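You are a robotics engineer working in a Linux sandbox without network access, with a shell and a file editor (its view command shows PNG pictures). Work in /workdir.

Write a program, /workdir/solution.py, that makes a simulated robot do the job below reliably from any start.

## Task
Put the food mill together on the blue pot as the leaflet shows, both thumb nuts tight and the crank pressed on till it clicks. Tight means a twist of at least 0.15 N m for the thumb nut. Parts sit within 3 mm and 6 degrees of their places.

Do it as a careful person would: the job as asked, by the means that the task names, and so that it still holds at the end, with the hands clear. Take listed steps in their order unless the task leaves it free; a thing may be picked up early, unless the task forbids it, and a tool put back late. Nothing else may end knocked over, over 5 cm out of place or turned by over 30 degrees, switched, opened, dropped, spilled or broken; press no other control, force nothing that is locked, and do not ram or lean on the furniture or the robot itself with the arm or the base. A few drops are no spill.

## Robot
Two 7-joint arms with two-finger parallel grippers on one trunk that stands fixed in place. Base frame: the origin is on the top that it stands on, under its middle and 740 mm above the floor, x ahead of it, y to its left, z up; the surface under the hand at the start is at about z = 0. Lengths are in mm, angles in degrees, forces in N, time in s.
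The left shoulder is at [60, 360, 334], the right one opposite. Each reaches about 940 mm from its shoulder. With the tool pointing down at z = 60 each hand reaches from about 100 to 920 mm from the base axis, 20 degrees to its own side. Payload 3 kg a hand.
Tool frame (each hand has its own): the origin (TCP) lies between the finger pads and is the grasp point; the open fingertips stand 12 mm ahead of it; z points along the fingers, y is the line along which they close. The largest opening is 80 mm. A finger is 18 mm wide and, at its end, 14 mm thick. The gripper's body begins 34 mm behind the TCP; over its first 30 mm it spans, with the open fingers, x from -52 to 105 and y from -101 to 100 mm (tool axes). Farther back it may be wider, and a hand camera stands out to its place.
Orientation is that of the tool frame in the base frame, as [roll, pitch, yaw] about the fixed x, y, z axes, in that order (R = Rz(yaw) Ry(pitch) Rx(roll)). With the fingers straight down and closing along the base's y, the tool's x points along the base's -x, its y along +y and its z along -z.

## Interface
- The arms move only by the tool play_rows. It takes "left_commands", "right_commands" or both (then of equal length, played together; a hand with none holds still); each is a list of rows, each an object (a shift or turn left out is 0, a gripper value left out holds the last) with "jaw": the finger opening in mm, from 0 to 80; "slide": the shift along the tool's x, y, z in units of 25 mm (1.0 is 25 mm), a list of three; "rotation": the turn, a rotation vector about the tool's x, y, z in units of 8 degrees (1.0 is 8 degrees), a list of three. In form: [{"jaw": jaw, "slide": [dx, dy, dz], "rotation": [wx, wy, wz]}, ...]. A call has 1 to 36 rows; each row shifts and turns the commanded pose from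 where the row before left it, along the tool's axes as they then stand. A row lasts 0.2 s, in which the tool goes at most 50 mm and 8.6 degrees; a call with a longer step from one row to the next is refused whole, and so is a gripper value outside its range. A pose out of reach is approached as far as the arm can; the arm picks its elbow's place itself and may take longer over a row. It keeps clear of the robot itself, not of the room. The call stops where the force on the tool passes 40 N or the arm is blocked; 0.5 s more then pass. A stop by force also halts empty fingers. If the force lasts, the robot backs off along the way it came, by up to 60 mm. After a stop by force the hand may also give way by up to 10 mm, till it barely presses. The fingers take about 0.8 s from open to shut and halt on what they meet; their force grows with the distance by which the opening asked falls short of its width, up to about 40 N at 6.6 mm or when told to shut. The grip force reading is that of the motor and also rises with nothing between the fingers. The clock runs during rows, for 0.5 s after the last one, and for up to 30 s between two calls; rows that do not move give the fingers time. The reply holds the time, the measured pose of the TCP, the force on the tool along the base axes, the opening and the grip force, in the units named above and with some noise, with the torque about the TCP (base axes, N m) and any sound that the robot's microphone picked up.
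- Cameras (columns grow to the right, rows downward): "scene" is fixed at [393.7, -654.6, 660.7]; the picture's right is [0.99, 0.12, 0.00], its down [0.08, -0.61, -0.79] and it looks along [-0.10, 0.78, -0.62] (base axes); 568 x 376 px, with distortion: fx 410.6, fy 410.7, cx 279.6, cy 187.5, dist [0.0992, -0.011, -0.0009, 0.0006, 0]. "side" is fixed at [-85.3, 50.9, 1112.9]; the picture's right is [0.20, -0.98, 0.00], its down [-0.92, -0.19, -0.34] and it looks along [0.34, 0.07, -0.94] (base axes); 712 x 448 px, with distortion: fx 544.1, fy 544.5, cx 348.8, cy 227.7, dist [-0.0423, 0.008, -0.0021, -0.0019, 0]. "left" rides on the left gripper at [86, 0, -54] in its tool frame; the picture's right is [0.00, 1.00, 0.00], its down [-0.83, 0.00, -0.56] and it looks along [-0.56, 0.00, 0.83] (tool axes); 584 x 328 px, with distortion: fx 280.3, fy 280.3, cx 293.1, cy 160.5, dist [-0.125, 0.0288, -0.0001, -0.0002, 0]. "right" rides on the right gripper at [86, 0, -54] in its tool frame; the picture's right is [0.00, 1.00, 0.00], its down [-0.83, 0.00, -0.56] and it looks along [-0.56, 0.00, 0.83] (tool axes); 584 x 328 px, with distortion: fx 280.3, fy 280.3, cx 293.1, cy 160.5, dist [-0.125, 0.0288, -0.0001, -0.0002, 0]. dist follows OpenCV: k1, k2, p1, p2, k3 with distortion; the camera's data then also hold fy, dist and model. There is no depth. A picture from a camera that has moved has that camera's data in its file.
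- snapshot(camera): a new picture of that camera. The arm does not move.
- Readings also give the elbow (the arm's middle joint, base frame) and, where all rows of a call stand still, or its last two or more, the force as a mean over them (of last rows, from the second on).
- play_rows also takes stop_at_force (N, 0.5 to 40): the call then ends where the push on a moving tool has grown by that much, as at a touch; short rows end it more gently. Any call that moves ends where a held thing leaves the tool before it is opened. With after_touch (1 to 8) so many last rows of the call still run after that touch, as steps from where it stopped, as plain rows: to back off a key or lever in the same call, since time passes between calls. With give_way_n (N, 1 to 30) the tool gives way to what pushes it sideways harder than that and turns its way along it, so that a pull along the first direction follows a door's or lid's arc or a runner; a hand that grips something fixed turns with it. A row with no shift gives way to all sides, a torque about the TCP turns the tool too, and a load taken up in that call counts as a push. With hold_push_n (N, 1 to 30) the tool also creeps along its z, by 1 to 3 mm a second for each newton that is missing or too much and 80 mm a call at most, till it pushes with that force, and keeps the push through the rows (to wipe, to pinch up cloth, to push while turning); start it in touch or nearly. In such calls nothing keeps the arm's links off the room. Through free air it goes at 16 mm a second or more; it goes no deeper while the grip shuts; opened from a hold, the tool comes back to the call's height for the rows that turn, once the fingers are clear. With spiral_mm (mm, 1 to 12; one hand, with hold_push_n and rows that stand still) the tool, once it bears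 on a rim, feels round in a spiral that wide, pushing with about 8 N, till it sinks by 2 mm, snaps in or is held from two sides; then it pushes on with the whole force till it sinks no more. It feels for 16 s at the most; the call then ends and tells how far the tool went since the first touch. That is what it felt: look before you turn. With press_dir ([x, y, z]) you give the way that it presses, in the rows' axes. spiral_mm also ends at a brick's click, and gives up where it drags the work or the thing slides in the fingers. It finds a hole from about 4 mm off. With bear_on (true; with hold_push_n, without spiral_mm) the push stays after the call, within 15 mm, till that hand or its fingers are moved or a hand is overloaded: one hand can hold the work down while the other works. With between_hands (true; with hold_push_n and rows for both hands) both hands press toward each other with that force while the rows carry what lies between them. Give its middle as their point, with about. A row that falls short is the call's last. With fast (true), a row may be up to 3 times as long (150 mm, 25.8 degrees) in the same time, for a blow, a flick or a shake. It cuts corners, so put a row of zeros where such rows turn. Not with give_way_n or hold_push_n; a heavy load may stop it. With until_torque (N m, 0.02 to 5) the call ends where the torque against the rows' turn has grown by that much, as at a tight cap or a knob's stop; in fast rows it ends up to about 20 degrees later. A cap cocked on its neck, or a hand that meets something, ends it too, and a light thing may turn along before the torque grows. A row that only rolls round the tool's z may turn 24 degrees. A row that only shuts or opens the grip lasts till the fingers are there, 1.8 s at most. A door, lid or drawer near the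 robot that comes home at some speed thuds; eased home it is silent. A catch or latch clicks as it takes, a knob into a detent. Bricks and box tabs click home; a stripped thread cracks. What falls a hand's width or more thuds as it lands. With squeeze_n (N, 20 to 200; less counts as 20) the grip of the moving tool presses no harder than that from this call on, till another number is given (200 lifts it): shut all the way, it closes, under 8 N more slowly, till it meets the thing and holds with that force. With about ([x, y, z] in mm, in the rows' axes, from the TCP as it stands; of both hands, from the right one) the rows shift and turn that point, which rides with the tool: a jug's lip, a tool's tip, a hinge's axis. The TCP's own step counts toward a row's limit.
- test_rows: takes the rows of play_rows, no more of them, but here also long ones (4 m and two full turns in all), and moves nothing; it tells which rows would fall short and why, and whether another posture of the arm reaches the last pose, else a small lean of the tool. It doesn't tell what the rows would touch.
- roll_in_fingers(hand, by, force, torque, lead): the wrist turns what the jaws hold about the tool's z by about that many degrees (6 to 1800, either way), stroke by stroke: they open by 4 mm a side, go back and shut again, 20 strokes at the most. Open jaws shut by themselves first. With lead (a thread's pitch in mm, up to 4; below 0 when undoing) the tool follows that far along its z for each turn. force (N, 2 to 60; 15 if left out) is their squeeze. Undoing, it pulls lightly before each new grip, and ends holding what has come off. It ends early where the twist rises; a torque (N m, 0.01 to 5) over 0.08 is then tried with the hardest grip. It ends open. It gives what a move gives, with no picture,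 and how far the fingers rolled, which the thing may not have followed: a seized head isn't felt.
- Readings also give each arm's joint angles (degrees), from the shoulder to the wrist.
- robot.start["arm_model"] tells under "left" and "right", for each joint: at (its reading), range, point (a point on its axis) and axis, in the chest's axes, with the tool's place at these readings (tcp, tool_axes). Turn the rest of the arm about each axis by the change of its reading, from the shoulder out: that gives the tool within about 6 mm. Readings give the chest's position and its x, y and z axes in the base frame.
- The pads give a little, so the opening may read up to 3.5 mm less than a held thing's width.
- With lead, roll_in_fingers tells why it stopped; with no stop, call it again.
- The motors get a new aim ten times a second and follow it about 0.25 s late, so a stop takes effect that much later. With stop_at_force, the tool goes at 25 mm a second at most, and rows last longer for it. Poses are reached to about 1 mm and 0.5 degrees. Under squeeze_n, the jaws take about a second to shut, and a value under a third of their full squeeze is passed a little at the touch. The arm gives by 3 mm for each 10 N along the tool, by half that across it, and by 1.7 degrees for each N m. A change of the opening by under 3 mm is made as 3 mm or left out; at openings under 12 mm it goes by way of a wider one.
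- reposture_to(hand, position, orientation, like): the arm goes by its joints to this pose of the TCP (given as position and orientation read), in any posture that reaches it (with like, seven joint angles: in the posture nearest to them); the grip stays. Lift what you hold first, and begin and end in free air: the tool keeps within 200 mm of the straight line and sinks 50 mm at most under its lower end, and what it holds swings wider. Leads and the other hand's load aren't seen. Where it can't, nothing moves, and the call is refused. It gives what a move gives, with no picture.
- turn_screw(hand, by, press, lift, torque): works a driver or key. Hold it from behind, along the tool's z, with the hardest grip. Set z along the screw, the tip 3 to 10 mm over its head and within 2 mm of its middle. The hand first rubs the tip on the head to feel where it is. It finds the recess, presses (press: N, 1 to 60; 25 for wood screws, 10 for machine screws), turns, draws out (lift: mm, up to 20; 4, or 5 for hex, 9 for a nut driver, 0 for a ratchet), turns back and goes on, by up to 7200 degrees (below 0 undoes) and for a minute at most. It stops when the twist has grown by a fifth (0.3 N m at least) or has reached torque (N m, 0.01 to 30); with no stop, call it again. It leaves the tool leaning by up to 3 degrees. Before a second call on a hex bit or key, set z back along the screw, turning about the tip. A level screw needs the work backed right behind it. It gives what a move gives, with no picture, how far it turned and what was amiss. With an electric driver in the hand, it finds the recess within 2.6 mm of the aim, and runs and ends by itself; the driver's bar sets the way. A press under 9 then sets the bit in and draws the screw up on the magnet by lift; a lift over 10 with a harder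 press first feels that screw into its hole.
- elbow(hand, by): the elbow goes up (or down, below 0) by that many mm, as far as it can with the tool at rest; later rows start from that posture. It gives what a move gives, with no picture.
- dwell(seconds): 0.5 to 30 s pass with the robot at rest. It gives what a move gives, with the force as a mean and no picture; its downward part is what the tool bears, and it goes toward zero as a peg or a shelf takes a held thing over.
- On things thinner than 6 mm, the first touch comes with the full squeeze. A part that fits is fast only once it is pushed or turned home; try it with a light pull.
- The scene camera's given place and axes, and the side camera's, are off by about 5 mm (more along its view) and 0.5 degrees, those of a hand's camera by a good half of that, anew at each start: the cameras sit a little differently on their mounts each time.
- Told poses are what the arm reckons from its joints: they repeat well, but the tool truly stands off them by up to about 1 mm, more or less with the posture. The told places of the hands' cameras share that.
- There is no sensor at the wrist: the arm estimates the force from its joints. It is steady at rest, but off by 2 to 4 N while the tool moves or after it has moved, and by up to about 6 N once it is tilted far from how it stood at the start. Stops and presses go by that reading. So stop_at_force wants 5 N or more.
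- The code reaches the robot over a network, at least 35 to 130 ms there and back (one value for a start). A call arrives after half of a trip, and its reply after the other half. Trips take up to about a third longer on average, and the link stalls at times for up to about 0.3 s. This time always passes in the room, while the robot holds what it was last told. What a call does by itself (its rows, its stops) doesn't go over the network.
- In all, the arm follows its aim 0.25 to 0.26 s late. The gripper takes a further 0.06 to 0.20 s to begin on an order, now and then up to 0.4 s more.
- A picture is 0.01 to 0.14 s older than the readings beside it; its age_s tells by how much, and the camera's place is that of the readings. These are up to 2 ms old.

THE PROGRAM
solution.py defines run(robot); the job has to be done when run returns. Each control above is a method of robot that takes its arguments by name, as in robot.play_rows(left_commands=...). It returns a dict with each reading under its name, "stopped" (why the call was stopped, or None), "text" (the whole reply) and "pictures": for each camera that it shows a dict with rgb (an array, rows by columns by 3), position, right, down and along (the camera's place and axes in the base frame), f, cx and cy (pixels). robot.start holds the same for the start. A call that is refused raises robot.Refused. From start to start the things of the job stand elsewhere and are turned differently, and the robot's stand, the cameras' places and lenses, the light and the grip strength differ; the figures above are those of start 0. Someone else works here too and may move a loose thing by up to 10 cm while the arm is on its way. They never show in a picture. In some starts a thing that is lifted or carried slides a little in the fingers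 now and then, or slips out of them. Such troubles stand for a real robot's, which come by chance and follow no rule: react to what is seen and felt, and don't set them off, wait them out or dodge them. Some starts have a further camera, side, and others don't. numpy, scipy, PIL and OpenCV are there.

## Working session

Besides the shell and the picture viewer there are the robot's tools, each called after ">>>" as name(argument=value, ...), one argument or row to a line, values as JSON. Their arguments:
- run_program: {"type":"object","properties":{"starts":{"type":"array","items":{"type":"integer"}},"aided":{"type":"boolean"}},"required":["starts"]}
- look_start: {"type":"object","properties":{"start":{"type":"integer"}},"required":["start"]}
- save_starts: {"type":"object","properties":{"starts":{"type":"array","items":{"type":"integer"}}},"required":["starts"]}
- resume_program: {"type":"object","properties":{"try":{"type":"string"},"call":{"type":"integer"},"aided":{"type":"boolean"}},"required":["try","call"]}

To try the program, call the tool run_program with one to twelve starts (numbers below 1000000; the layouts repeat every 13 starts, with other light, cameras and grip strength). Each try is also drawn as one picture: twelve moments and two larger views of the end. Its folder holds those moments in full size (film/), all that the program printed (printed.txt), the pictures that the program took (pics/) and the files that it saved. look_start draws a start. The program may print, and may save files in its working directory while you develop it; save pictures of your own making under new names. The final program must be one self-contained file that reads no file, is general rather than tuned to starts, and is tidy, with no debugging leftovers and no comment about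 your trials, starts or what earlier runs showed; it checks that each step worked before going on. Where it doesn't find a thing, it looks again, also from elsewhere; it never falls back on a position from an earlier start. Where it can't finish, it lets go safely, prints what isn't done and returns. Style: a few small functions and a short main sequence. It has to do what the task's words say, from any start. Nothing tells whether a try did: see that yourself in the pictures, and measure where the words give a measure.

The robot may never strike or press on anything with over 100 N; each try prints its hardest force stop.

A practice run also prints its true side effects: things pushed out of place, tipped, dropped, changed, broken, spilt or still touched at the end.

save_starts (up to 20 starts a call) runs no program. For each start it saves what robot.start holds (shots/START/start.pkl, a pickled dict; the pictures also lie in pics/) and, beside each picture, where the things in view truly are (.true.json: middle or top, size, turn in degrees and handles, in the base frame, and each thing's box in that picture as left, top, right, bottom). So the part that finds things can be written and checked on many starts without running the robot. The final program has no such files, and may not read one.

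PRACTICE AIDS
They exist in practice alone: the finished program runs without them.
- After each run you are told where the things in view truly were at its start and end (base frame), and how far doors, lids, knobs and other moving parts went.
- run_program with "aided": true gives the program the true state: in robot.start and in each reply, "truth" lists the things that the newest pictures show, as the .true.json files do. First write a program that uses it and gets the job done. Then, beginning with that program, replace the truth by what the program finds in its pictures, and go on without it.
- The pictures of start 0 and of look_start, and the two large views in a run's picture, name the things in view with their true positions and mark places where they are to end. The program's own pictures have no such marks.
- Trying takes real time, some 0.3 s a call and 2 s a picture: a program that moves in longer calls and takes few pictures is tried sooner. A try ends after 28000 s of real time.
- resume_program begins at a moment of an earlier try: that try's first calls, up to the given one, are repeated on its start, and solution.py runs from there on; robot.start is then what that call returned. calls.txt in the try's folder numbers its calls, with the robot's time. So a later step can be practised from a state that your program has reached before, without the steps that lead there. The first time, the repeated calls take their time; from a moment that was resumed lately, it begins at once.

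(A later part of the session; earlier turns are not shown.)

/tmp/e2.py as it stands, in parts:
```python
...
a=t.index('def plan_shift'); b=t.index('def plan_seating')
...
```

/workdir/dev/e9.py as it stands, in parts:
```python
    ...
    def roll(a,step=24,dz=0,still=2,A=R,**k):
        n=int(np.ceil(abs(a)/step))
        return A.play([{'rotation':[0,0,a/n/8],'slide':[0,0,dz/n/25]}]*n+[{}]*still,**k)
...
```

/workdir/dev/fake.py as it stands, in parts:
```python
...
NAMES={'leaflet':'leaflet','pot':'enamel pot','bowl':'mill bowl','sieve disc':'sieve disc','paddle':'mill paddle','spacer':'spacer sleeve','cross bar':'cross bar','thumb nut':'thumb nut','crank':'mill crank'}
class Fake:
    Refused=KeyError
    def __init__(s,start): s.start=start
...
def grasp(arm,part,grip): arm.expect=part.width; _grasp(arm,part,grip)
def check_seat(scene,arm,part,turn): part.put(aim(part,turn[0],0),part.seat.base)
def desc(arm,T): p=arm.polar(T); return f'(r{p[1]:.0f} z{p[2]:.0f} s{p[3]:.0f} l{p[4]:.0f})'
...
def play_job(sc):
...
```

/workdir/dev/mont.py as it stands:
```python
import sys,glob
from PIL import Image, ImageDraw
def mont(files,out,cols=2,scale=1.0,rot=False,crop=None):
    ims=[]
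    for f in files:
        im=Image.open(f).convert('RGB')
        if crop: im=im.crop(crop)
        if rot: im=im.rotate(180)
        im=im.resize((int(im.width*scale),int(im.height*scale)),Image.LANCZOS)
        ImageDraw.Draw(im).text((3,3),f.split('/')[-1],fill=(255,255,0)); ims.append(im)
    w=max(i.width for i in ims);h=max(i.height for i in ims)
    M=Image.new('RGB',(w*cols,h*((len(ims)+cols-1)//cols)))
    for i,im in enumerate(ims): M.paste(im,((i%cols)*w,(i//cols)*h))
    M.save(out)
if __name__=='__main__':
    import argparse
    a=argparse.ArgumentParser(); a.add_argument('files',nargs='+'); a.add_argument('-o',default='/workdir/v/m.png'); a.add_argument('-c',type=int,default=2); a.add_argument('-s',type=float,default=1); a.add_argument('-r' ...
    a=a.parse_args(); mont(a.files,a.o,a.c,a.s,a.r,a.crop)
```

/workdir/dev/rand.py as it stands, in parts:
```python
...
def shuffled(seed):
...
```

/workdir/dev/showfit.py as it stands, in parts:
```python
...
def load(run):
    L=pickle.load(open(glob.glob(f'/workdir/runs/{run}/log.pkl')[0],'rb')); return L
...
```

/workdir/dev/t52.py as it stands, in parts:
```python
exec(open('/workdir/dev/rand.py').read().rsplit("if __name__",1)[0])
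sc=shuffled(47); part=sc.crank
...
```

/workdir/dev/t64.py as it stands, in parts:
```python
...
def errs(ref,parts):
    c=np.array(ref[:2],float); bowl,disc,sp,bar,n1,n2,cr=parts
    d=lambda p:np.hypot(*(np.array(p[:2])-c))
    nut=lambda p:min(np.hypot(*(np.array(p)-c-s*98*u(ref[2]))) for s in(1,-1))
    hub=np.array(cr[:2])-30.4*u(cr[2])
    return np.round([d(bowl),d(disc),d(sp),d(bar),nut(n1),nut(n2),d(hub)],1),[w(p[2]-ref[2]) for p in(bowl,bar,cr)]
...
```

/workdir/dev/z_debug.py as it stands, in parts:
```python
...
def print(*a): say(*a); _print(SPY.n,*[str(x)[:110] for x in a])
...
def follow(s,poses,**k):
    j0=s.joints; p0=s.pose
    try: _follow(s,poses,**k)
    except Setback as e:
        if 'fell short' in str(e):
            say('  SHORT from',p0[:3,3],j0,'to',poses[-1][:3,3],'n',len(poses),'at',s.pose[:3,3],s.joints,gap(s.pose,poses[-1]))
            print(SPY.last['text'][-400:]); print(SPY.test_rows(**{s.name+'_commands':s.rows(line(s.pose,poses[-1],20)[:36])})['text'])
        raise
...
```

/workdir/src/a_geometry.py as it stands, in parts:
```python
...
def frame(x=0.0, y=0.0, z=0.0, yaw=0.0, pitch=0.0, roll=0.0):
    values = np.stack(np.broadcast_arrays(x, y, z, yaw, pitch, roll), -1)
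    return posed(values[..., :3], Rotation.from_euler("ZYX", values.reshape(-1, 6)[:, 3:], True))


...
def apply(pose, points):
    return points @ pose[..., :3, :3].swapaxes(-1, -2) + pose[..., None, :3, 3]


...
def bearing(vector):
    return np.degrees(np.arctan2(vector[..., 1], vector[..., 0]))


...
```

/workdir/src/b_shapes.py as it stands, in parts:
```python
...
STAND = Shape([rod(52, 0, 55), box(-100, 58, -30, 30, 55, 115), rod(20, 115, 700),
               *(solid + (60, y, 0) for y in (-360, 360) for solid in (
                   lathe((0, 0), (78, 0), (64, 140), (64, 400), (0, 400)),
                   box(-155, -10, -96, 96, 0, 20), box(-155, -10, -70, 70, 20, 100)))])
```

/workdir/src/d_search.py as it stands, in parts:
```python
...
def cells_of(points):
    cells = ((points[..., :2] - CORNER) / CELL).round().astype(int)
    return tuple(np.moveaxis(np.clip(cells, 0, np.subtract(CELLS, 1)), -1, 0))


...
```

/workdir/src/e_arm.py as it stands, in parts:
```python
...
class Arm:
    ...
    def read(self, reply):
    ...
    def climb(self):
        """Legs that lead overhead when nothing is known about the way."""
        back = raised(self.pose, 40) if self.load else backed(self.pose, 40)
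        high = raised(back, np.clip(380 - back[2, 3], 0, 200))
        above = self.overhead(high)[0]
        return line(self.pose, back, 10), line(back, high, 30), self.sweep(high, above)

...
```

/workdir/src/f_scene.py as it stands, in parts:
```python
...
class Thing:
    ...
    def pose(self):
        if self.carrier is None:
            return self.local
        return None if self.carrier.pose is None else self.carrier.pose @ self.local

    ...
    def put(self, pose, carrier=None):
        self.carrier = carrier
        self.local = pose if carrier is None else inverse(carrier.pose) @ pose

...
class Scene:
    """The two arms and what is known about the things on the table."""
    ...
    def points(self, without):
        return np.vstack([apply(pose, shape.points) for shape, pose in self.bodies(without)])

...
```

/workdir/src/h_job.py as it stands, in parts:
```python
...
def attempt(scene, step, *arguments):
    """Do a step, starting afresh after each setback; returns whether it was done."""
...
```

>>> run_program(
  starts=[403,404,405,406,407,408,409,410,411,412,413,414],
)

```text
start 403: the program ran to its end; ended at 1804 s after 859 calls; force stops 0; side effects: none; picture: runs/053_start403/film.png
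truly, at the start (base frame, mm): enamel pot middle [183.0, 148.0, 45.0], turned -98.0 degrees; mill bowl middle [364.0, 452.0, 48.0], turned 78.0 degrees; sieve disc middle [72.0, -135.0, 10.0], turned 88.0 degrees; mill paddle middle [326.0, -172.0, 52.0], turned -10.0 degrees; spacer sleeve middle [350.0, 92.0, 8.0], turned -25.0 degrees; cross bar middle [507.0, 53.0, 18.0], turned -80.0 degrees; thumb nut middle [356.0, 22.0, 8.0], turned 136.0 degrees; thumb nut middle [432.0, -220.0, 8.0], turned -8.0 degrees; mill crank middle [165.0, -17.0, 10.0], turned 36.0 degrees; bar rest middle [507.0, 53.0, 7.0], turned -80.0 degrees; leaflet middle [671.0, 126.0, 133.0], turned -89.0 degrees
truly, at the end (base frame, mm): enamel pot middle [183.0, 148.0, 45.0], turned -98.0 degrees; mill bowl middle [182.0, 148.0, 108.0], turned 83.0 degrees; sieve disc middle [182.0, 148.0, 73.0], turned -165.0 degrees; mill paddle middle [182.0, 146.0, 120.0], turned -38.0 degrees; spacer sleeve middle [182.0, 149.0, 126.0], turned -1.0 degrees; cross bar middle [183.0, 148.0, 139.0], turned -98.0 degrees; thumb nut middle [195.0, 245.0, 151.0], turned 142.0 degrees; thumb nut middle [170.0, 51.0, 151.0], turned 23.0 degrees; mill crank middle [185.0, 180.0, 179.0], turned 84.0 degrees
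The mill is together.

start 404: the program ran to its end; ended at 1747 s after 830 calls; force stops 0; side effects: none; picture: runs/053_start404/film.png
truly, at the start (base frame, mm): enamel pot middle [405.0, 168.0, 45.0], turned -77.0 degrees; mill bowl middle [306.0, 512.0, 48.0], turned 21.0 degrees; sieve disc middle [158.0, -7.0, 10.0], turned -74.0 degrees; mill paddle middle [244.0, -284.0, 52.0], turned 62.0 degrees; spacer sleeve middle [299.0, -47.0, 8.0], turned -23.0 degrees; cross bar middle [416.0, -89.0, 18.0], turned -79.0 degrees; thumb nut middle [202.0, 157.0, 8.0], turned -1.0 degrees; thumb nut middle [494.0, -5.0, 8.0], turned 20.0 degrees; mill crank middle [304.0, -183.0, 10.0], turned 0.0 degrees; leaflet middle [689.0, 238.0, 133.0], turned -83.0 degrees; bar rest middle [416.0, -89.0, 7.0], turned -79.0 degrees
truly, at the end (base frame, mm): enamel pot middle [405.0, 168.0, 45.0], turned -77.0 degrees; mill bowl middle [404.0, 168.0, 108.0], turned -77.0 degrees; sieve disc middle [403.0, 167.0, 73.0], turned -93.0 degrees; mill paddle middle [405.0, 171.0, 120.0], turned 104.0 degrees; spacer sleeve middle [403.0, 169.0, 126.0], turned -9.0 degrees; cross bar middle [403.0, 168.0, 139.0], turned -77.0 degrees; thumb nut middle [425.0, 72.0, 151.0], turned -38.0 degrees; thumb nut middle [383.0, 263.0, 151.0], turned 9.0 degrees; mill crank middle [396.0, 199.0, 179.0], turned 103.0 degrees
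The mill is together.

start 405: the program ran to its end; ended at 1835 s after 933 calls; force stops 0; side effects: none; picture: runs/053_start405/film.png
truly, at the start (base frame, mm): enamel pot middle [468.0, 1.0, 45.0], turned 175.0 degrees; mill bowl middle [576.0, -336.0, 48.0], turned -65.0 degrees; sieve disc middle [625.0, 223.0, 10.0], turned -5.0 degrees; mill paddle middle [398.0, 463.0, 52.0], turned -5.0 degrees; spacer sleeve middle [691.0, 326.0, 8.0], turned -99.0 degrees; cross bar middle [340.0, 283.0, 18.0], turned 97.0 degrees; thumb nut middle [337.0, 48.0, 8.0], turned 116.0 degrees; thumb nut middle [518.0, 210.0, 8.0], turned -62.0 degrees; mill crank middle [609.0, 41.0, 10.0], turned -101.0 degrees; bar rest middle [340.0, 283.0, 7.0], turned 97.0 degrees
truly, at the end (base frame, mm): enamel pot middle [468.0, 2.0, 45.0], turned 175.0 degrees; mill bowl middle [467.0, 1.0, 108.0], turned -5.0 degrees; sieve disc middle [467.0, 1.0, 73.0], turned -40.0 degrees; mill paddle middle [466.0, -2.0, 120.0], turned -65.0 degrees; spacer sleeve middle [467.0, 1.0, 126.0], turned -138.0 degrees; cross bar middle [467.0, 1.0, 139.0], turned -5.0 degrees; thumb nut middle [564.0, -8.0, 151.0], turned 25.0 degrees; thumb nut middle [369.0, 10.0, 151.0], turned -112.0 degrees; mill crank middle [436.0, 4.0, 179.0], turned 175.0 degrees
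The mill is together.

start 406: the program ran to its end; ended at 2154 s after 1066 calls; force stops 0; side effects: none; picture: runs/053_start406/film.png
truly, at the start (base frame, mm): enamel pot middle [622.0, 82.0, 45.0], turned 172.0 degrees; mill bowl middle [925.0, 89.0, 48.0], turned -67.0 degrees; sieve disc middle [433.0, 236.0, 10.0], turned -97.0 degrees; mill paddle middle [84.0, 168.0, 52.0], turned -9.0 degrees; spacer sleeve middle [357.0, -109.0, 8.0], turned 20.0 degrees; cross bar middle [328.0, 29.0, 18.0], turned 179.0 degrees; thumb nut middle [224.0, 243.0, 8.0], turned 128.0 degrees; thumb nut middle [348.0, 124.0, 8.0], turned -102.0 degrees; mill crank middle [326.0, 349.0, 10.0], turned -72.0 degrees; leaflet middle [674.0, -263.0, 133.0], turned 176.0 degrees; bar rest middle [328.0, 29.0, 7.0], turned 179.0 degrees
truly, at the end (base frame, mm): enamel pot middle [622.0, 83.0, 45.0], turned 172.0 degrees; mill bowl middle [621.0, 83.0, 108.0], turned -8.0 degrees; sieve disc middle [621.0, 83.0, 73.0], turned -102.0 degrees; mill paddle middle [623.0, 80.0, 120.0], turned -7.0 degrees; spacer sleeve middle [622.0, 82.0, 126.0], turned 7.0 degrees; cross bar middle [621.0, 83.0, 139.0], turned 172.0 degrees; thumb nut middle [718.0, 69.0, 151.0], turned 72.0 degrees; thumb nut middle [524.0, 97.0, 151.0], turned -130.0 degrees; mill crank middle [652.0, 77.0, 179.0], turned -8.0 degrees
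Setback: the crank met something over the table
Setback: the crank slipped out of the fingers
Setback: the crank slipped out of the fingers
Setback: the crank slipped out of the fingers
The mill is together.

start 407: the program ran to its end; ended at 1736 s after 888 calls; force stops 0; side effects: none; picture: runs/053_start407/film.png
truly, at the start (base frame, mm): enamel pot middle [543.0, 151.0, 45.0], turned 105.0 degrees; mill bowl middle [871.0, 103.0, 48.0], turned -164.0 degrees; sieve disc middle [283.0, 296.0, 10.0], turned 154.0 degrees; mill paddle middle [133.0, -82.0, 52.0], turned -157.0 degrees; spacer sleeve middle [631.0, -86.0, 8.0], turned -19.0 degrees; cross bar middle [333.0, -45.0, 18.0], turned -176.0 degrees; thumb nut middle [101.0, 80.0, 8.0], turned 54.0 degrees; thumb nut middle [305.0, 127.0, 8.0], turned 76.0 degrees; mill crank middle [525.0, -41.0, 10.0], turned 113.0 degrees; leaflet middle [664.0, -269.0, 133.0], turned -169.0 degrees; bar rest middle [333.0, -45.0, 7.0], turned -176.0 degrees
truly, at the end (base frame, mm): enamel pot middle [543.0, 151.0, 45.0], turned 105.0 degrees; mill bowl middle [543.0, 151.0, 108.0], turned 105.0 degrees; sieve disc middle [544.0, 151.0, 73.0], turned 139.0 degrees; mill paddle middle [543.0, 149.0, 120.0], turned -74.0 degrees; spacer sleeve middle [545.0, 152.0, 126.0], turned -3.0 degrees; cross bar middle [544.0, 152.0, 139.0], turned -75.0 degrees; thumb nut middle [517.0, 246.0, 151.0], turned 108.0 degrees; thumb nut middle [569.0, 57.0, 151.0], turned 38.0 degrees; mill crank middle [553.0, 122.0, 179.0], turned -75.0 degrees
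The mill is together.

start 408: the program ran to its end; ended at 1754 s after 872 calls; force stops 0; side effects: none; picture: runs/053_start408/film.png
truly, at the start (base frame, mm): enamel pot middle [473.0, -48.0, 45.0], turned -92.0 degrees; mill bowl middle [470.0, -321.0, 48.0], turned -107.0 degrees; sieve disc middle [654.0, 218.0, 10.0], turned 18.0 degrees; mill paddle middle [342.0, 388.0, 52.0], turned 149.0 degrees; spacer sleeve middle [444.0, 208.0, 8.0], turned -23.0 degrees; cross bar middle [350.0, 200.0, 18.0], turned 88.0 degrees; thumb nut middle [544.0, 224.0, 8.0], turned 57.0 degrees; thumb nut middle [610.0, 115.0, 8.0], turned 164.0 degrees; mill crank middle [601.0, 348.0, 10.0], turned -30.0 degrees; bar rest middle [350.0, 200.0, 7.0], turned 88.0 degrees
truly, at the end (base frame, mm): enamel pot middle [473.0, -48.0, 45.0], turned -92.0 degrees; mill bowl middle [473.0, -48.0, 108.0], turned -91.0 degrees; sieve disc middle [472.0, -49.0, 73.0], turned -13.0 degrees; mill paddle middle [474.0, -46.0, 120.0], turned 90.0 degrees; spacer sleeve middle [472.0, -48.0, 126.0], turned -56.0 degrees; cross bar middle [472.0, -48.0, 139.0], turned 89.0 degrees; thumb nut middle [471.0, -146.0, 151.0], turned 7.0 degrees; thumb nut middle [475.0, 50.0, 151.0], turned 146.0 degrees; mill crank middle [473.0, -17.0, 179.0], turned 89.0 degrees
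Setback: the paddle slipped out of the fingers
The mill is together.

start 409: the program ran to its end; ended at 1618 s after 819 calls; force stops 0; side effects: none; picture: runs/053_start409/film.png
truly, at the start (base frame, mm): enamel pot middle [524.0, 20.0, 45.0], turned 20.0 degrees; mill bowl middle [572.0, -281.0, 48.0], turned -7.0 degrees; sieve disc middle [512.0, 228.0, 10.0], turned 85.0 degrees; mill paddle middle [356.0, 488.0, 52.0], turned -155.0 degrees; spacer sleeve middle [634.0, 248.0, 8.0], turned -121.0 degrees; cross bar middle [311.0, 284.0, 18.0], turned 80.0 degrees; thumb nut middle [348.0, 112.0, 8.0], turned 37.0 degrees; thumb nut middle [707.0, 308.0, 8.0], turned -177.0 degrees; mill crank middle [543.0, 414.0, 10.0], turned 90.0 degrees; bar rest middle [311.0, 284.0, 7.0], turned 80.0 degrees
truly, at the end (base frame, mm): enamel pot middle [524.0, 21.0, 45.0], turned 20.0 degrees; mill bowl middle [523.0, 20.0, 108.0], turned 20.0 degrees; sieve disc middle [522.0, 20.0, 73.0], turned 76.0 degrees; mill paddle middle [523.0, 23.0, 120.0], turned 142.0 degrees; spacer sleeve middle [523.0, 21.0, 126.0], turned -132.0 degrees; cross bar middle [523.0, 20.0, 139.0], turned 20.0 degrees; thumb nut middle [431.0, -13.0, 151.0], turned 3.0 degrees; thumb nut middle [615.0, 54.0, 151.0], turned 157.0 degrees; mill crank middle [552.0, 31.0, 179.0], turned 19.0 degrees
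The mill is together.

start 410: the program ran to its end; ended at 1728 s after 893 calls; force stops 0; side effects: none; picture: runs/053_start410/film.png
truly, at the start (base frame, mm): enamel pot middle [204.0, 196.0, 45.0], turned -83.0 degrees; mill bowl middle [290.0, 510.0, 48.0], turned -109.0 degrees; sieve disc middle [419.0, 220.0, 10.0], turned -162.0 degrees; mill paddle middle [293.0, -153.0, 52.0], turned -22.0 degrees; spacer sleeve middle [309.0, -312.0, 8.0], turned 102.0 degrees; cross bar middle [483.0, -76.0, 18.0], turned -89.0 degrees; thumb nut middle [396.0, -186.0, 8.0], turned 154.0 degrees; thumb nut middle [154.0, -173.0, 8.0], turned 94.0 degrees; mill crank middle [122.0, -19.0, 10.0], turned 135.0 degrees; leaflet middle [681.0, 139.0, 133.0], turned -100.0 degrees; bar rest middle [483.0, -76.0, 7.0], turned -89.0 degrees
truly, at the end (base frame, mm): enamel pot middle [204.0, 197.0, 45.0], turned -83.0 degrees; mill bowl middle [204.0, 196.0, 108.0], turned -82.0 degrees; sieve disc middle [203.0, 197.0, 73.0], turned -154.0 degrees; mill paddle middle [204.0, 193.0, 120.0], turned -19.0 degrees; spacer sleeve middle [203.0, 195.0, 126.0], turned 138.0 degrees; cross bar middle [203.0, 196.0, 139.0], turned -82.0 degrees; thumb nut middle [190.0, 293.0, 151.0], turned -147.0 degrees; thumb nut middle [217.0, 99.0, 151.0], turned 19.0 degrees; mill crank middle [210.0, 165.0, 179.0], turned -78.0 degrees
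The mill is together.

start 411: the program ran to its end; ended at 1985 s after 979 calls; force stops 0; side effects: none; picture: runs/053_start411/film.png
truly, at the start (base frame, mm): enamel pot middle [357.0, -197.0, 45.0], turned -1.0 degrees; mill bowl middle [360.0, 116.0, 48.0], turned -8.0 degrees; sieve disc middle [195.0, -295.0, 10.0], turned -97.0 degrees; mill paddle middle [156.0, -654.0, 52.0], turned -57.0 degrees; spacer sleeve middle [242.0, -417.0, 8.0], turned -50.0 degrees; cross bar middle [409.0, -466.0, 18.0], turned -107.0 degrees; thumb nut middle [471.0, -191.0, 8.0], turned 91.0 degrees; thumb nut middle [526.0, -533.0, 8.0], turned 15.0 degrees; mill crank middle [307.0, -611.0, 10.0], turned 164.0 degrees; leaflet middle [671.0, -208.0, 133.0], turned -103.0 degrees; bar rest middle [409.0, -466.0, 7.0], turned -107.0 degrees
truly, at the end (base frame, mm): enamel pot middle [357.0, -198.0, 45.0], turned -1.0 degrees; mill bowl middle [356.0, -198.0, 108.0], turned -2.0 degrees; sieve disc middle [355.0, -198.0, 73.0], turned -92.0 degrees; mill paddle middle [358.0, -198.0, 120.0], turned 59.0 degrees; spacer sleeve middle [355.0, -198.0, 126.0], turned 14.0 degrees; cross bar middle [356.0, -199.0, 139.0], turned -2.0 degrees; thumb nut middle [258.0, -195.0, 151.0], turned 52.0 degrees; thumb nut middle [454.0, -201.0, 151.0], turned 19.0 degrees; mill crank middle [325.0, -198.0, 179.0], turned 179.0 degrees; scrap tray middle [375.0, 930.0, 13.0], turned -90.0 degrees
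Setback: the sieve disc slipped out of the fingers
The mill is together.

start 412: the program ran to its end; ended at 1816 s after 944 calls; force stops 0; side effects: none; picture: runs/053_start412/film.png
truly, at the start (base frame, mm): enamel pot middle [505.0, -18.0, 45.0], turned 3.0 degrees; mill bowl middle [441.0, -409.0, 48.0], turned -144.0 degrees; sieve disc middle [717.0, 91.0, 10.0], turned -154.0 degrees; mill paddle middle [504.0, 375.0, 52.0], turned -88.0 degrees; spacer sleeve middle [391.0, 147.0, 8.0], turned 61.0 degrees; cross bar middle [321.0, 171.0, 18.0], turned 90.0 degrees; thumb nut middle [386.0, 26.0, 8.0], turned -9.0 degrees; thumb nut middle [646.0, 197.0, 8.0], turned 25.0 degrees; mill crank middle [394.0, 389.0, 10.0], turned -138.0 degrees; bar rest middle [321.0, 171.0, 7.0], turned 90.0 degrees
truly, at the end (base frame, mm): enamel pot middle [505.0, -18.0, 45.0], turned 3.0 degrees; mill bowl middle [504.0, -18.0, 108.0], turned -179.0 degrees; sieve disc middle [504.0, -19.0, 73.0], turned 177.0 degrees; mill paddle middle [501.0, -20.0, 120.0], turned -117.0 degrees; cross bar middle [505.0, -19.0, 139.0], turned 1.0 degrees; thumb nut middle [602.0, -15.0, 151.0], turned -54.0 degrees; thumb nut middle [406.0, -20.0, 151.0], turned -22.0 degrees; mill crank middle [473.0, -21.0, 179.0], turned -178.0 degrees
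Setback: the thumb nut slipped out of the fingers
The mill is together.

start 413: the program ran to its end; ended at 2121 s after 1078 calls; force stops 0; side effects: none; picture: runs/053_start413/film.png
truly, at the start (base frame, mm): enamel pot middle [318.0, -279.0, 45.0], turned 2.0 degrees; mill bowl middle [390.0, 38.0, 48.0], turned -167.0 degrees; sieve disc middle [200.0, -615.0, 10.0], turned 151.0 degrees; mill paddle middle [391.0, -683.0, 52.0], turned 165.0 degrees; spacer sleeve middle [521.0, -163.0, 8.0], turned -48.0 degrees; cross bar middle [472.0, -461.0, 18.0], turned -92.0 degrees; thumb nut middle [438.0, -213.0, 8.0], turned -123.0 degrees; thumb nut middle [551.0, -552.0, 8.0], turned 123.0 degrees; mill crank middle [290.0, -487.0, 10.0], turned 174.0 degrees; leaflet middle [686.0, -140.0, 133.0], turned -82.0 degrees; bar rest middle [472.0, -461.0, 7.0], turned -92.0 degrees
truly, at the end (base frame, mm): enamel pot middle [318.0, -279.0, 45.0], turned 2.0 degrees; mill bowl middle [317.0, -280.0, 108.0], turned -178.0 degrees; sieve disc middle [316.0, -280.0, 73.0], turned -80.0 degrees; mill paddle middle [313.0, -278.0, 120.0], turned -176.0 degrees; spacer sleeve middle [315.0, -281.0, 126.0], turned -73.0 degrees; cross bar middle [316.0, -280.0, 139.0], turned 2.0 degrees; thumb nut middle [219.0, -283.0, 151.0], turned -174.0 degrees; thumb nut middle [415.0, -276.0, 151.0], turned 131.0 degrees; mill crank middle [284.0, -283.0, 179.0], turned -176.0 degrees; scrap tray middle [375.0, 930.0, 13.0], turned -90.0 degrees
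Setback: the sieve disc slipped out of the fingers
Setback: the paddle slipped out of the fingers
The mill is together.

start 414: the program ran to its end; ended at 1763 s after 881 calls; force stops 0; side effects: none; picture: runs/053_start414/film.png
truly, at the start (base frame, mm): enamel pot middle [281.0, 173.0, 45.0], turned -76.0 degrees; mill bowl middle [378.0, 428.0, 48.0], turned -88.0 degrees; sieve disc middle [209.0, -50.0, 10.0], turned -118.0 degrees; mill paddle middle [422.0, -262.0, 52.0], turned 38.0 degrees; spacer sleeve middle [474.0, 132.0, 8.0], turned 167.0 degrees; cross bar middle [425.0, -65.0, 18.0], turned -114.0 degrees; thumb nut middle [520.0, 270.0, 8.0], turned 142.0 degrees; thumb nut middle [117.0, -212.0, 8.0], turned 2.0 degrees; mill crank middle [253.0, -252.0, 10.0], turned 175.0 degrees; leaflet middle [692.0, 180.0, 133.0], turned -81.0 degrees; bar rest middle [425.0, -65.0, 7.0], turned -114.0 degrees
truly, at the end (base frame, mm): enamel pot middle [282.0, 173.0, 45.0], turned -75.0 degrees; mill bowl middle [281.0, 173.0, 108.0], turned -77.0 degrees; sieve disc middle [280.0, 173.0, 73.0], turned -98.0 degrees; mill paddle middle [282.0, 175.0, 120.0], turned 105.0 degrees; spacer sleeve middle [281.0, 171.0, 126.0], turned -179.0 degrees; cross bar middle [281.0, 172.0, 139.0], turned -77.0 degrees; thumb nut middle [258.0, 268.0, 151.0], turned 139.0 degrees; thumb nut middle [304.0, 77.0, 151.0], turned -39.0 degrees; mill crank middle [288.0, 141.0, 179.0], turned -77.0 degrees
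Setback: the paddle slipped out of the fingers
The mill is together.
```

```bash
cd /workdir; cp solution.py solution_053.py; cat >> dev/t64.py <<'E'
D2={403:[(183,148,-98),(182,148,83),(182,148),(182,149),(183,148,-98),(195,245),(170,51),(185,180,84)],
404:[(405,168,-77),(404,168,-77),(403,167),(403,169),(403,168,-77),(425,72),(383,263),(396,199,103)],
405:[(468,2,175),(467,1,-5),(467,1),(467,1),(467,1,-5),(564,-8),(369,10),(436,4,175)],
406:[(622,83,172),(621,83,-8),(621,83),(622,82),(621,83,172),(718,69),(524,97),(652,77,-8)],
407:[(543,151,105),(543,151,105),(544,151),(545,152),(544,152,-75),(517,246),(569,57),(553,122,-75)],
408:[(473,-48,-92),(473,-48,-91),(472,-49),(472,-48),(472,-48,89),(471,-146),(475,50),(473,-17,89)],
409:[(524,21,20),(523,20,20),(522,20),(523,21),(523,20,20),(431,-13),(615,54),(552,31,19)],
410:[(204,197,-83),(204,196,-82),(203,197),(203,195),(203,196,-82),(190,293),(217,99),(210,165,-78)],
411:[(357,-198,-1),(356,-198,-2),(355,-198),(355,-198),(356,-199,-2),(258,-195),(454,-201),(325,-198,179)],
412:[(505,-18,3),(504,-18,-179),(504,-19),(np.nan,0),(505,-19,1),(602,-15),(406,-20),(473,-21,-178)],
413:[(318,-279,2),(317,-280,-178),(316,-280),(315,-281),(316,-280,2),(219,-283),(415,-276),(284,-283,-176)],
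414:[(282,173,-75),(281,173,-77),(280,173),(281,171),(281,172,-77),(258,268),(304,77),(288,141,-77)]}
for k,v in D2.items(): print(k,'pot',*errs(v[0],v[1:]),'| bowl',*errs(v[1],v[1:]))
E
python dev/t64.py | tail -12; ls runs/053_start406/pics/*.png | sed 's/.*\///' | awk -F_ '$1>760' | tr '\n' ' '; echo; ls runs/053_start412/pics/*.png | sed 's/.*\///' | awk -F_ '$1<260 && $1>100' | tr '\n' ' '
```

```text
403 pot [1.  1.  1.4 0.  1.6 0.6 2.1] [1, 0, 2] | bowl [0.  0.  1.  1.  1.1 0.3 1.8] [0, -1, 1]
404 pot [1.  2.2 2.2 2.  2.1 0.5 2.6] [0, 0, 0] | bowl [0.  1.4 1.4 1.  1.2 1.2 1.8] [0, 0, 0]
405 pot [1.4 1.4 1.4 1.4 2.2 1.5 1.8] [0, 0, 0] | bowl [0.  0.  0.  0.  0.8 0.6 0.8] [0, 0, 0]
406 pot [1.  1.  1.  1.  1.1 1.  1.8] [0, 0, 0] | bowl [0.  0.  1.4 0.  0.4 0.4 2. ] [0, 0, 0]
407 pot [0.  1.  2.2 1.4 0.7 0.9 2.2] [0, 0, 0] | bowl [0.  1.  2.2 1.4 0.7 0.9 2.2] [0, 0, 0]
408 pot [0.  1.4 1.  1.  1.4 1.4 0.8] [1, 1, 1] | bowl [0.  1.4 1.  1.  0.3 0.3 0.8] [0, 0, 0]
409 pot [1.4 2.2 1.  1.4 1.  1.2 0.8] [0, 0, -1] | bowl [0.  1.  1.  0.  0.5 0.5 1.1] [0, 0, -1]
410 pot [1.  1.  2.2 1.4 2.4 1.3 2.3] [1, 1, 5] | bowl [0.  1.4 1.4 1.  0.4 0.6 1.3] [0, 0, 4]
411 pot [1.  2.  2.  1.4 1.6 1.6 1.7] [-1, -1, 0] | bowl [0.  1.  1.  1.  0.4 0.4 0.8] [0, 0, 1]
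412 pot [1.  1.4 nan 1.  2.3 3.3 2.5] [-2, -2, -1] | bowl [0.  1.  nan 1.4 1.3 0.3 2. ] [0, 0, 1]
413 pot [1.4 2.2 3.6 2.2 1.2 1.  4.1] [0, 0, 2] | bowl [0.  1.  2.2 1.  0.4 0.6 2.8] [0, 0, 2]
414 pot [1.  2.  2.2 1.4 1.4 3.6 2.5] [-2, -2, -2] | bowl [0.  1.  2.  1.  1.1 1.1 2.4] [0, 0, 0]
1001_left.png 1003_left.png 1010_right.png 1012_right.png 1014_right.png 1016_right.png 1018_right.png 1020_right.png 1022_right.png 1024_right.png 1033_right.png 1037_right.png 1043_right.png 1045_right.png 1049_right.png 1055_right.png 1060_right.png 1064_right.png 1069_right.png 1075_right.png 1081_right.png 1087_right.png 1093_right.png 1098_right.png 1101_right.png 1111_right.png 1126_right.png 762_right.png 764_right.png 766_right.png 769_right.png 771_right.png 773_right.png 775_right.png 777_right.png 785_left.png 789_left.png 803_left.png 807_left.png 820_left.png 822_left.png 835_left.png 837_left.png 847_right.png 849_right.png 857_right.png 868_left.png 870_left.png 872_left.png 874_left.png 876_left.png 878_left.png 880_left.png 882_left.png 889_right.png 891_right.png 893_right.png 895_right.png 897_right.png 899_right.png 902_right.png 904_right.png 912_right.png 915_right.png 927_left.png 929_left.png 931_left.png 933_left.png 935_left.png 937_left.png 940_left.png 942_left.png 949_right.png 951_right.png 953_right.png 955_right.png 957_right.png 959_right.png 961_right.png 963_right.png 971_right.png 975_right.png 989_left.png 991_left.png 993_left.png 995_left.png 997_left.png 999_left.png 
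101_left.png 103_left.png 109_left.png 112_left.png 117_left.png 121_left.png 133_left.png 136_left.png 144_left.png 147_left.png 150_left.png 153_left.png 164_left.png 166_left.png 173_left.png 175_left.png 178_left.png 181_left.png 193_right.png 196_right.png 204_right.png 206_right.png 211_right.png 215_right.png 226_right.png 230_right.png 238_right.png 240_right.png 245_right.png 248_right.png 259_right.png 
```

```bash
cd /workdir && P=runs/053_start406/pics; Q=runs/053_start412/pics; python dev/mont.py $P/837_left.png $P/847_right.png $P/849_right.png $P/857_right.png $Q/206_right.png $Q/211_right.png $Q/215_right.png $Q/240_right.png -c 2
```

```text
(no output)
```

View /workdir/v/m.png

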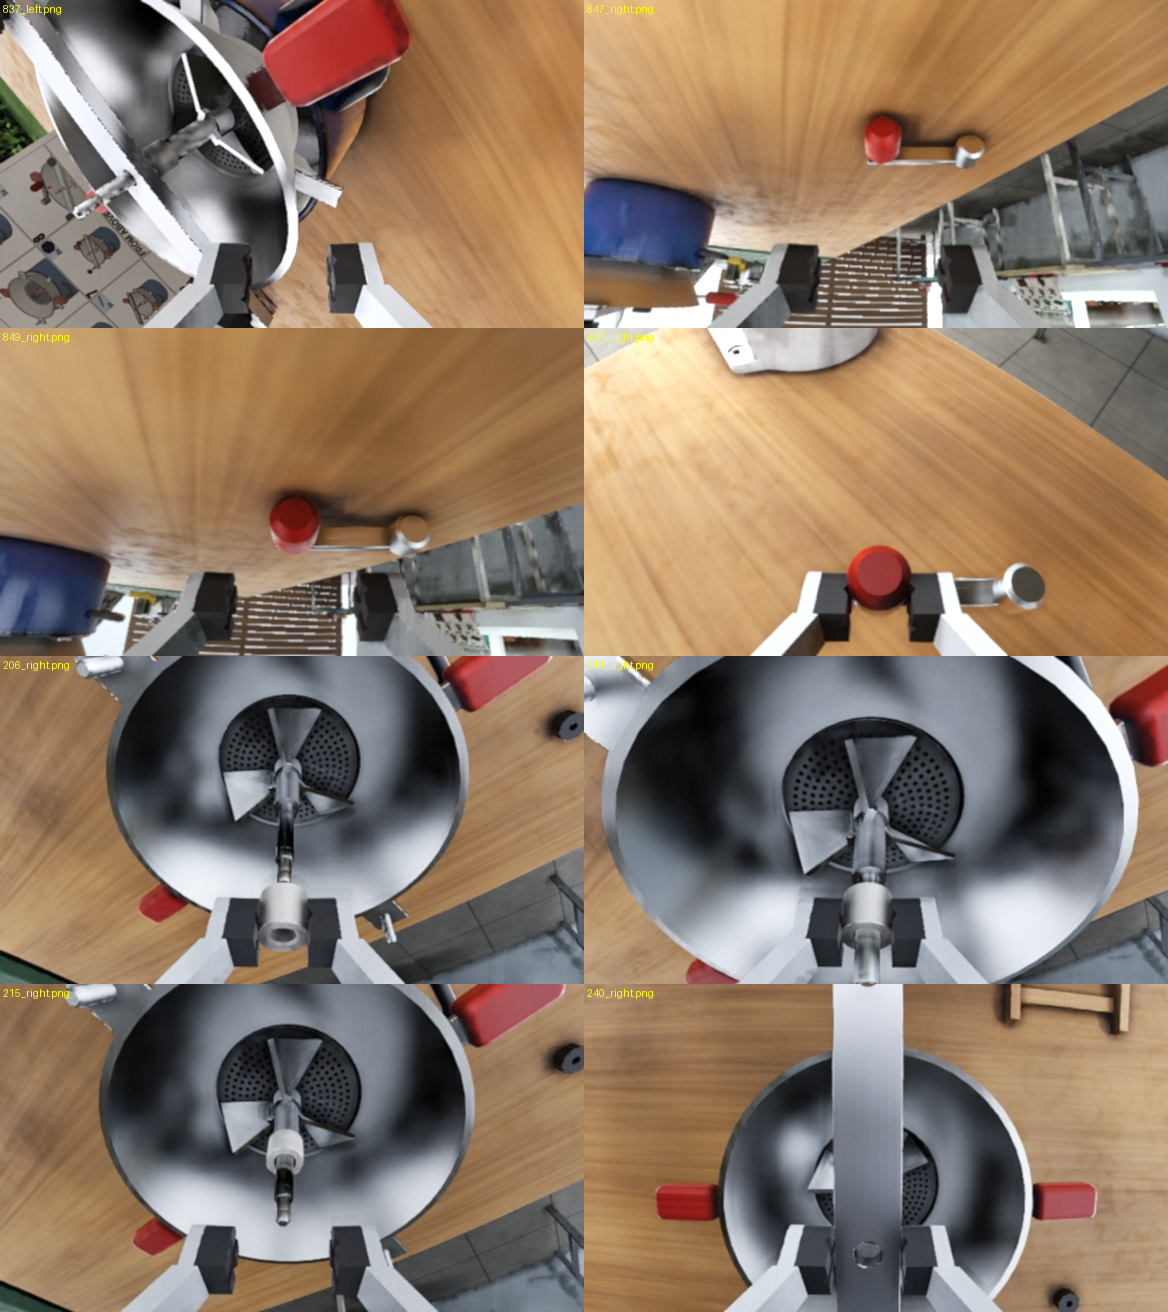

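```bash
cd /workdir && sed -n 60,120p dev/fake.py
```

```text
VERB=True
def play_job(sc):
    for arm in sc.arms:
        for leg in arm.climb(): arm.follow(leg)
    clear_hands(sc)
    try: make_room(sc)
    except Setback as e: print('    SETBACK',e)
    for part in (sc.bowl,sc.disc,sc.paddle,sc.spacer,sc.bar,*sc.nuts,sc.crank):
        try:
            clear_hands(sc); [a.tried.clear() for a in sc.arms]
            if part is sc.crank:
                f=plan(sc,sc.bowl,sc.bowl.pose[None],np.zeros(1),(45,0),47); approach(sc,f.arm,sc.bowl,f.grip); clear_hands(sc)
            mount(sc,part)
            if part in sc.nuts:
                clear_hands(sc); arm,st=plan_stroke(sc,part.places()[0][:3,3]+(0,0,9),40,28); (len(st)<28 or tilt(st[0]@DOWN)>1) and print('    stroke',arm.name,len(st)*8,desc(arm,st[0])); arm.jaws(40); travel(sc,arm,raised(st[len(st)//2],50))
        except Setback as e:
            print('    SETBACK',e); part.put(part.places()[0],part.seat.base)
            for arm in sc.arms:
                arm.load=None
                for leg in arm.climb(): arm.follow(leg)
if __name__=='__main__':
    for n in map(int,sys.argv[1:]): print('layout',n); play_job(fake_scene(n))
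```

```bash
cd /workdir && export OMP_NUM_THREADS=1 OPENBLAS_NUM_THREADS=1; sed -i 's/part.put(aim(part,turn\[0\],0),part.seat.base)/part.put(aim(part,turn,0),part.seat.base)/' dev/fake.py; cat > dev/rand2.py <<'E'
exec(open('/workdir/dev/rand.py').read().split("if __name__=='__main__':\n    for n in range")[0])
_fake_scene=fake_scene; RNG=[None]
def fake_scene(n):
    """mirror the layout at random and move the robot's stand along the table"""
    rng=RNG[0]; sc=_fake_scene(n); ts=[*sc.things,sc.bar_rest]
    if rng.random()<.5:
        sc.table=sc.table[:,::-1].copy()
        for t in ts:
            P=t.pose; y=bearing(P[:3,0]); t.put(frame(P[0,3],-P[1,3],0,-y+(180 if t is sc.leaflet else 0))@frame(yaw=-y)@frame(*-P[:2,3])@P)
    stand=cKDTree(STAND.points[:,:2])
    for k in range(200):
        d=np.round(rng.uniform((-20,-160),(40,160))/4).astype(int); M=frame(*d*4.)
        table=np.roll(sc.table,d,(0,1))
        foot=lambda t:min(np.linalg.norm((M@t.pose)[:2,3]-a.foot[:2]) for a in sc.arms)
        if table[cells_of(np.array([[60,400.],[60,-400.]]))].all() and all(stand.query(apply(M@t.pose,t.shape.points)[:,:2])[0].min()>30 for t in (sc.leaflet,sc.pot,sc.bowl,sc.bar)) and foot(sc.bowl)<900:
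            sc.table=table
            for t in ts: t.put(M@t.pose)
            break
    return sc
if __name__=='__main__':
    VERB=len(sys.argv)>3
    for n in range(int(sys.argv[1]),int(sys.argv[2])):
        RNG[0]=np.random.default_rng(n+1000); sc=shuffled(n); t=time.time()
        print('layout',n,n%13,'pot',sc.pot.pose[:2,3].round(),round(bearing(sc.pot.pose[:3,0])),'bowl',sc.bowl.pose[:2,3].round(),'leaflet',sc.leaflet.pose[:2,3].round(),round(bearing(sc.leaflet.pose[:3,0])),flush=True); play_job(sc)
E
(timeout 3400 python dev/rand2.py 100 126 > v/r2a.txt 2>&1 &) ; (timeout 3400 python dev/rand2.py 126 152 > v/r2b.txt 2>&1 &); sleep 560; cat v/r2a.txt v/r2b.txt | cut -c1-150
```

```text
layout 100 9 pot [528.  25.] 101 bowl [409. 442.] leaflet [157.  47.] 90
layout 101 10 pot [ 333. -189.] -75 bowl [380. 124.] leaflet [670. -40.] -82
layout 102 11 pot [257. 159.] -139 bowl [364. 421.] leaflet [692. 160.] -81
layout 103 12 pot [ 277. -178.] 156 bowl [ 348. -451.] leaflet [ 660. -247.] -87
layout 104 0 pot [187. -87.] 176 bowl [ 318. -413.] leaflet [651. -78.] -91
layout 126 9 pot [470.  49.] 21 bowl [475. 383.] leaflet [157.  47.] 90
layout 127 10 pot [ 287. -195.] 110 bowl [419. 129.] leaflet [686. -36.] -82
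layout 128 11 pot [296.  59.] 80 bowl [375. 287.] leaflet [696.  68.] -81
layout 129 12 pot [ 282. -202.] 53 bowl [ 350. -481.] leaflet [ 660. -271.] -87
    stroke right 224 (r367 z160 s105 l15)
    stroke left 88 (r661 z161 s127 l30)
layout 130 0 pot [ 184. -142.] -152 bowl [ 361. -398.] leaflet [675. -90.] -91
    stroke left 120 (r549 z158 s39 l0)
layout 131 1 pot [395. 187.] 115 bowl [260. 496.] leaflet [669. 251.] -83
```

```bash
cd /workdir && sleep 575; wc -l v/r2a.txt v/r2b.txt
```

```text
  13 v/r2a.txt
  15 v/r2b.txt
  28 total
```

```bash
cd /workdir && sleep 575; wc -l v/r2a.txt v/r2b.txt
```

```text
  19 v/r2a.txt
  21 v/r2b.txt
  40 total
```

```bash
cd /workdir && sleep 575; wc -l v/r2a.txt v/r2b.txt
```

```text
  24 v/r2a.txt
  29 v/r2b.txt
  53 total
```

```bash
cd /workdir && sleep 500; pgrep -f rand2 | wc -l; cat v/r2a.txt v/r2b.txt | grep -c layout; cat v/r2a.txt v/r2b.txt | grep -B1 "^ " | grep -v "^--" | cut -c1-150
```

```text
4
50
layout 104 0 pot [187. -87.] 176 bowl [ 318. -413.] leaflet [651. -78.] -91
    stroke left 128 (r440 z161 s111 l30)
layout 107 3 pot [616.  92.] -7 bowl [925. 100.] leaflet [ 658. -251.] 176
    SETBACK there is no free way for the left hand
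layout 108 4 pot [ 556. -130.] -63 bowl [ 849. -109.] leaflet [652. 281.] -11
    SETBACK there is no free way for the right hand
layout 111 7 pot [200. 169.] 99 bowl [321. 525.] leaflet [701. 135.] -100
    stroke right 96 (r638 z160 s97 l-15)
layout 120 3 pot [ 631. -101.] -82 bowl [920. -72.] leaflet [658. 275.] 4
    SETBACK there is no free way for the right hand
layout 129 12 pot [ 282. -202.] 53 bowl [ 350. -481.] leaflet [ 660. -271.] -87
    stroke right 224 (r367 z160 s105 l15)
    stroke left 88 (r661 z161 s127 l30)
layout 130 0 pot [ 184. -142.] -152 bowl [ 361. -398.] leaflet [675. -90.] -91
    stroke left 120 (r549 z158 s39 l0)
layout 137 7 pot [ 257. -176.] -123 bowl [ 327. -476.] leaflet [ 709. -103.] -80
    stroke left 128 (r634 z160 s-1 l-15)
    stroke right 224 (r366 z160 s105 l15)
layout 142 12 pot [ 249. -138.] -37 bowl [ 347. -409.] leaflet [ 652. -199.] -87
    stroke left 176 (r453 z160 s-41 l-15)
layout 143 0 pot [169. 165.] 84 bowl [367. 451.] leaflet [663. 110.] -89
    stroke right 104 (r634 z161 s113 l-30)
    stroke right 176 (r439 z161 s41 l30)
layout 147 4 pot [557. 159.] -27 bowl [855. 110.] leaflet [ 644. -281.] -169
    SETBACK there is no free way for the left hand
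```

```bash
cd /workdir && export OMP_NUM_THREADS=1 OPENBLAS_NUM_THREADS=1; cat > dev/rand3.py <<'E'
exec(open('/workdir/dev/rand2.py').read().split("if __name__=='__main__':\n    VERB")[0])
_travel=travel
def travel(sc,arm,goal):
    try: _travel(sc,arm,goal)
    except Setback:
        print('    travel failed',arm.name,arm.load and arm.load.name,'from',desc(arm,arm.pose),arm.pose[:3,3].round(),'to',desc(arm,goal),goal[:3,3].round()); raise
Scene.survey=lambda s:None
def job(sc,only):
    for arm in sc.arms:
        for leg in arm.climb(): arm.follow(leg)
    print(attempt(sc,make_room))
    for part in (sc.bowl,sc.disc,sc.paddle,sc.spacer,sc.bar,*sc.nuts,sc.crank)[:only]:
        ok=attempt(sc,mount,part); print(part.name,ok,flush=True)
        if not ok: return
if __name__=='__main__':
    for n in map(int,sys.argv[2:]):
        RNG[0]=np.random.default_rng(n+1000); sc=shuffled(n); print('layout',n); job(sc,int(sys.argv[1]))
E
sed -i 's/^class Fake:/class Fake:/' dev/fake.py; sleep 100; (timeout 450 python dev/rand3.py 8 107 108 > v/a.txt 2>&1 &); timeout 450 python dev/rand3.py 8 120 147 > v/b.txt 2>&1; sleep 10; cat v/a.txt v/b.txt | cut -c1-170
```

```text
layout 107
True
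bowl True
    sieve disc seat 4.8s None
    sieve disc shift 3.7s 11.5 left (r232 z23 s-101 l52) -> (r566 z23 s-75 l53) +0.0
    travel failed left None from (r450 z380 s-83 l0) [250. -48. 380.] to (r229 z78 s-83 l52) [-50. 159.  78.]
Setback: there is no free way for the left hand
    sieve disc seat 4.3s None
    sieve disc shift 4.7s 9.8 right (r494 z23 s-57 l30) -> (r467 z23 s-58 l30) +0.0
    (overhead carry) sieve disc
sieve disc True
paddle True
spacer True
cross bar True
thumb nut True
thumb nut True
    crank seat 0.3s None
    crank shift 0.3s None
    crank shift 0.6s 12.3 left (r464 z16 s-105 l1) -> (r549 z16 s57 l1) +0.0
    crank seat 0.8s None
    crank shift 1.0s 15.6 left (r509 z19 s-127 l-31) -> (r486 z31 s-124 l60) +0.0
crank True
layout 108
True
bowl True
sieve disc True
    (overhead carry) paddle
paddle True
    travel failed right None from (r450 z380 s147 l0) [250.  48. 380.] to (r386 z105 s147 l8) [133.  19. 105.]
Setback: there is no free way for the right hand
    (overhead carry) spacer
spacer True
cross bar True
layout 120
True
bowl True
    sieve disc seat 3.5s None
    sieve disc shift 3.7s 12.7 right (r211 z23 s60 l45) -> (r573 z23 s114 l45) +0.0
    travel failed right None from (r450 z380 s47 l0) [250.  48. 380.] to (r249 z87 s47 l45) [ -82. -155.   87.]
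Setback: there is no free way for the right hand
    sieve disc seat 3.2s None
    sieve disc shift 3.3s 12.5 right (r211 z23 s70 l53) -> (r573 z23 s124 l53) +0.0
    travel failed right None from (r450 z380 s54 l0) [250.  48. 380.] to (r245 z78 s54 l53) [ -90. -166.   78.]
Setback: there is no free way for the right hand
    sieve disc seat 3.3s None
    sieve disc shift 3.5s 11.6 right (r211 z23 s70 l37) -> (r573 z23 s79 l38) +0.0
    travel failed right None from (r450 z380 s57 l0) [250.  48. 380.] to (r236 z94 s57 l37) [ -74. -165.   94.]
Setback: there is no free way for the right hand
    sieve disc seat 3.0s None
    sieve disc shift 3.3s 13.8 right (r211 z23 s60 l60) -> (r573 z23 s114 l60) +0.2
    travel failed right None from (r450 z380 s45 l0) [250.  48. 380.] to (r259 z68 s45 l60) [ -96. -152.   68.]
Setback: there is no free way for the right hand
    sieve disc seat 3.2s None
    sieve disc shift 3.4s 12.1 right (r211 z23 s60 l37) -> (r573 z23 s69 l38) +0.0
    travel failed right None from (r450 z380 s48 l0) [250.  48. 380.] to (r243 z94 s48 l37) [ -73. -156.   94.]
Setback: there is no free way for the right hand
    sieve disc seat 3.4s None
    sieve disc shift 3.5s 13.0 right (r211 z23 s80 l60) -> (r573 z23 s134 l60) +0.2
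    travel failed right None from (r450 z380 s61 l0) [250.  48. 380.] to (r238 z68 s61 l60) [ -95. -180.   68.]
Setback: there is no free way for the right hand
    sieve disc seat 3.4s None
    sieve disc shift 3.4s 11.6 right (r211 z23 s50 l37) -> (r636 z23 s76 l37) +0.0
    travel failed right None from (r450 z380 s40 l0) [250.  48. 380.] to (r250 z94 s40 l37) [ -71. -147.   94.]
Setback: there is no free way for the right hand
    sieve disc seat 3.5s None
    sieve disc shift 3.4s 13.1 right (r211 z23 s80 l60) -> (r573 z23 s134 l60) +0.2
    travel failed right None from (r450 z380 s61 l0) [250.  48. 380.] to (r238 z68 s61 l60) [ -95. -180.   68.]
Setback: there is no free way for the right hand
    sieve disc seat 3.4s None
    sieve disc shift 3.6s 13.8 right (r211 z23 s60 l60) -> (r573 z23 s114 l60) +0.2
    travel failed right None from (r450 z380 s45 l0) [250.  48. 380.] to (r259 z68 s45 l60) [ -96. -152.   68.]
Setback: there is no free way for the right hand
    sieve disc seat 3.5s None
    sieve disc shift 3.6s 11.6 right (r211 z23 s50 l37) -> (r636 z23 s76 l37) +0.0
    travel failed right None from (r450 z380 s40 l0) [250.  48. 380.] to (r250 z94 s40 l37) [ -71. -147.   94.]
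Setback: there is no free way for the right hand
    sieve disc seat 3.4s None
    sieve disc shift 3.4s 12.2 right (r211 z23 s80 l45) -> (r573 z23 s134 l45) +0.0
    travel failed right None from (r450 z380 s64 l0) [250.  48. 380.] to (r231 z87 s64 l45) [ -81. -177.   87.]
Setback: there is no free way for the right hand
    sieve disc seat 3.5s None
    sieve disc shift 3.5s 13.8 right (r211 z23 s60 l60) -> (r573 z23 s114 l60) +0.2
    travel failed right None from (r450 z380 s45 l0) [250.  48. 380.] to (r259 z68 s45 l60) [ -96. -152.   68.]
Setback: there is no free way for the right hand
sieve disc False
layout 147
True
bowl True
    (overhead carry) sieve disc
sieve disc True
    (overhead carry) paddle
paddle True
    travel failed left None from (r450 z380 s-129 l0) [250. -48. 380.] to (r403 z105 s-129 l7) [125. -38. 105.]
Setback: there is no free way for the left hand
spacer True
cross bar True
thumb nut True
thumb nut True
    crank seat 0.5s None
    crank shift 0.5s None
    crank shift 2.8s 12.8 right (r681 z16 s-11 l1) -> (r481 z16 s-76 l1) +0.0
    crank seat 2.3s None
    crank shift 2.6s 15.5 right (r541 z19 s105 l-31) -> (r505 z31 s141 l60) +0.0
crank True
```

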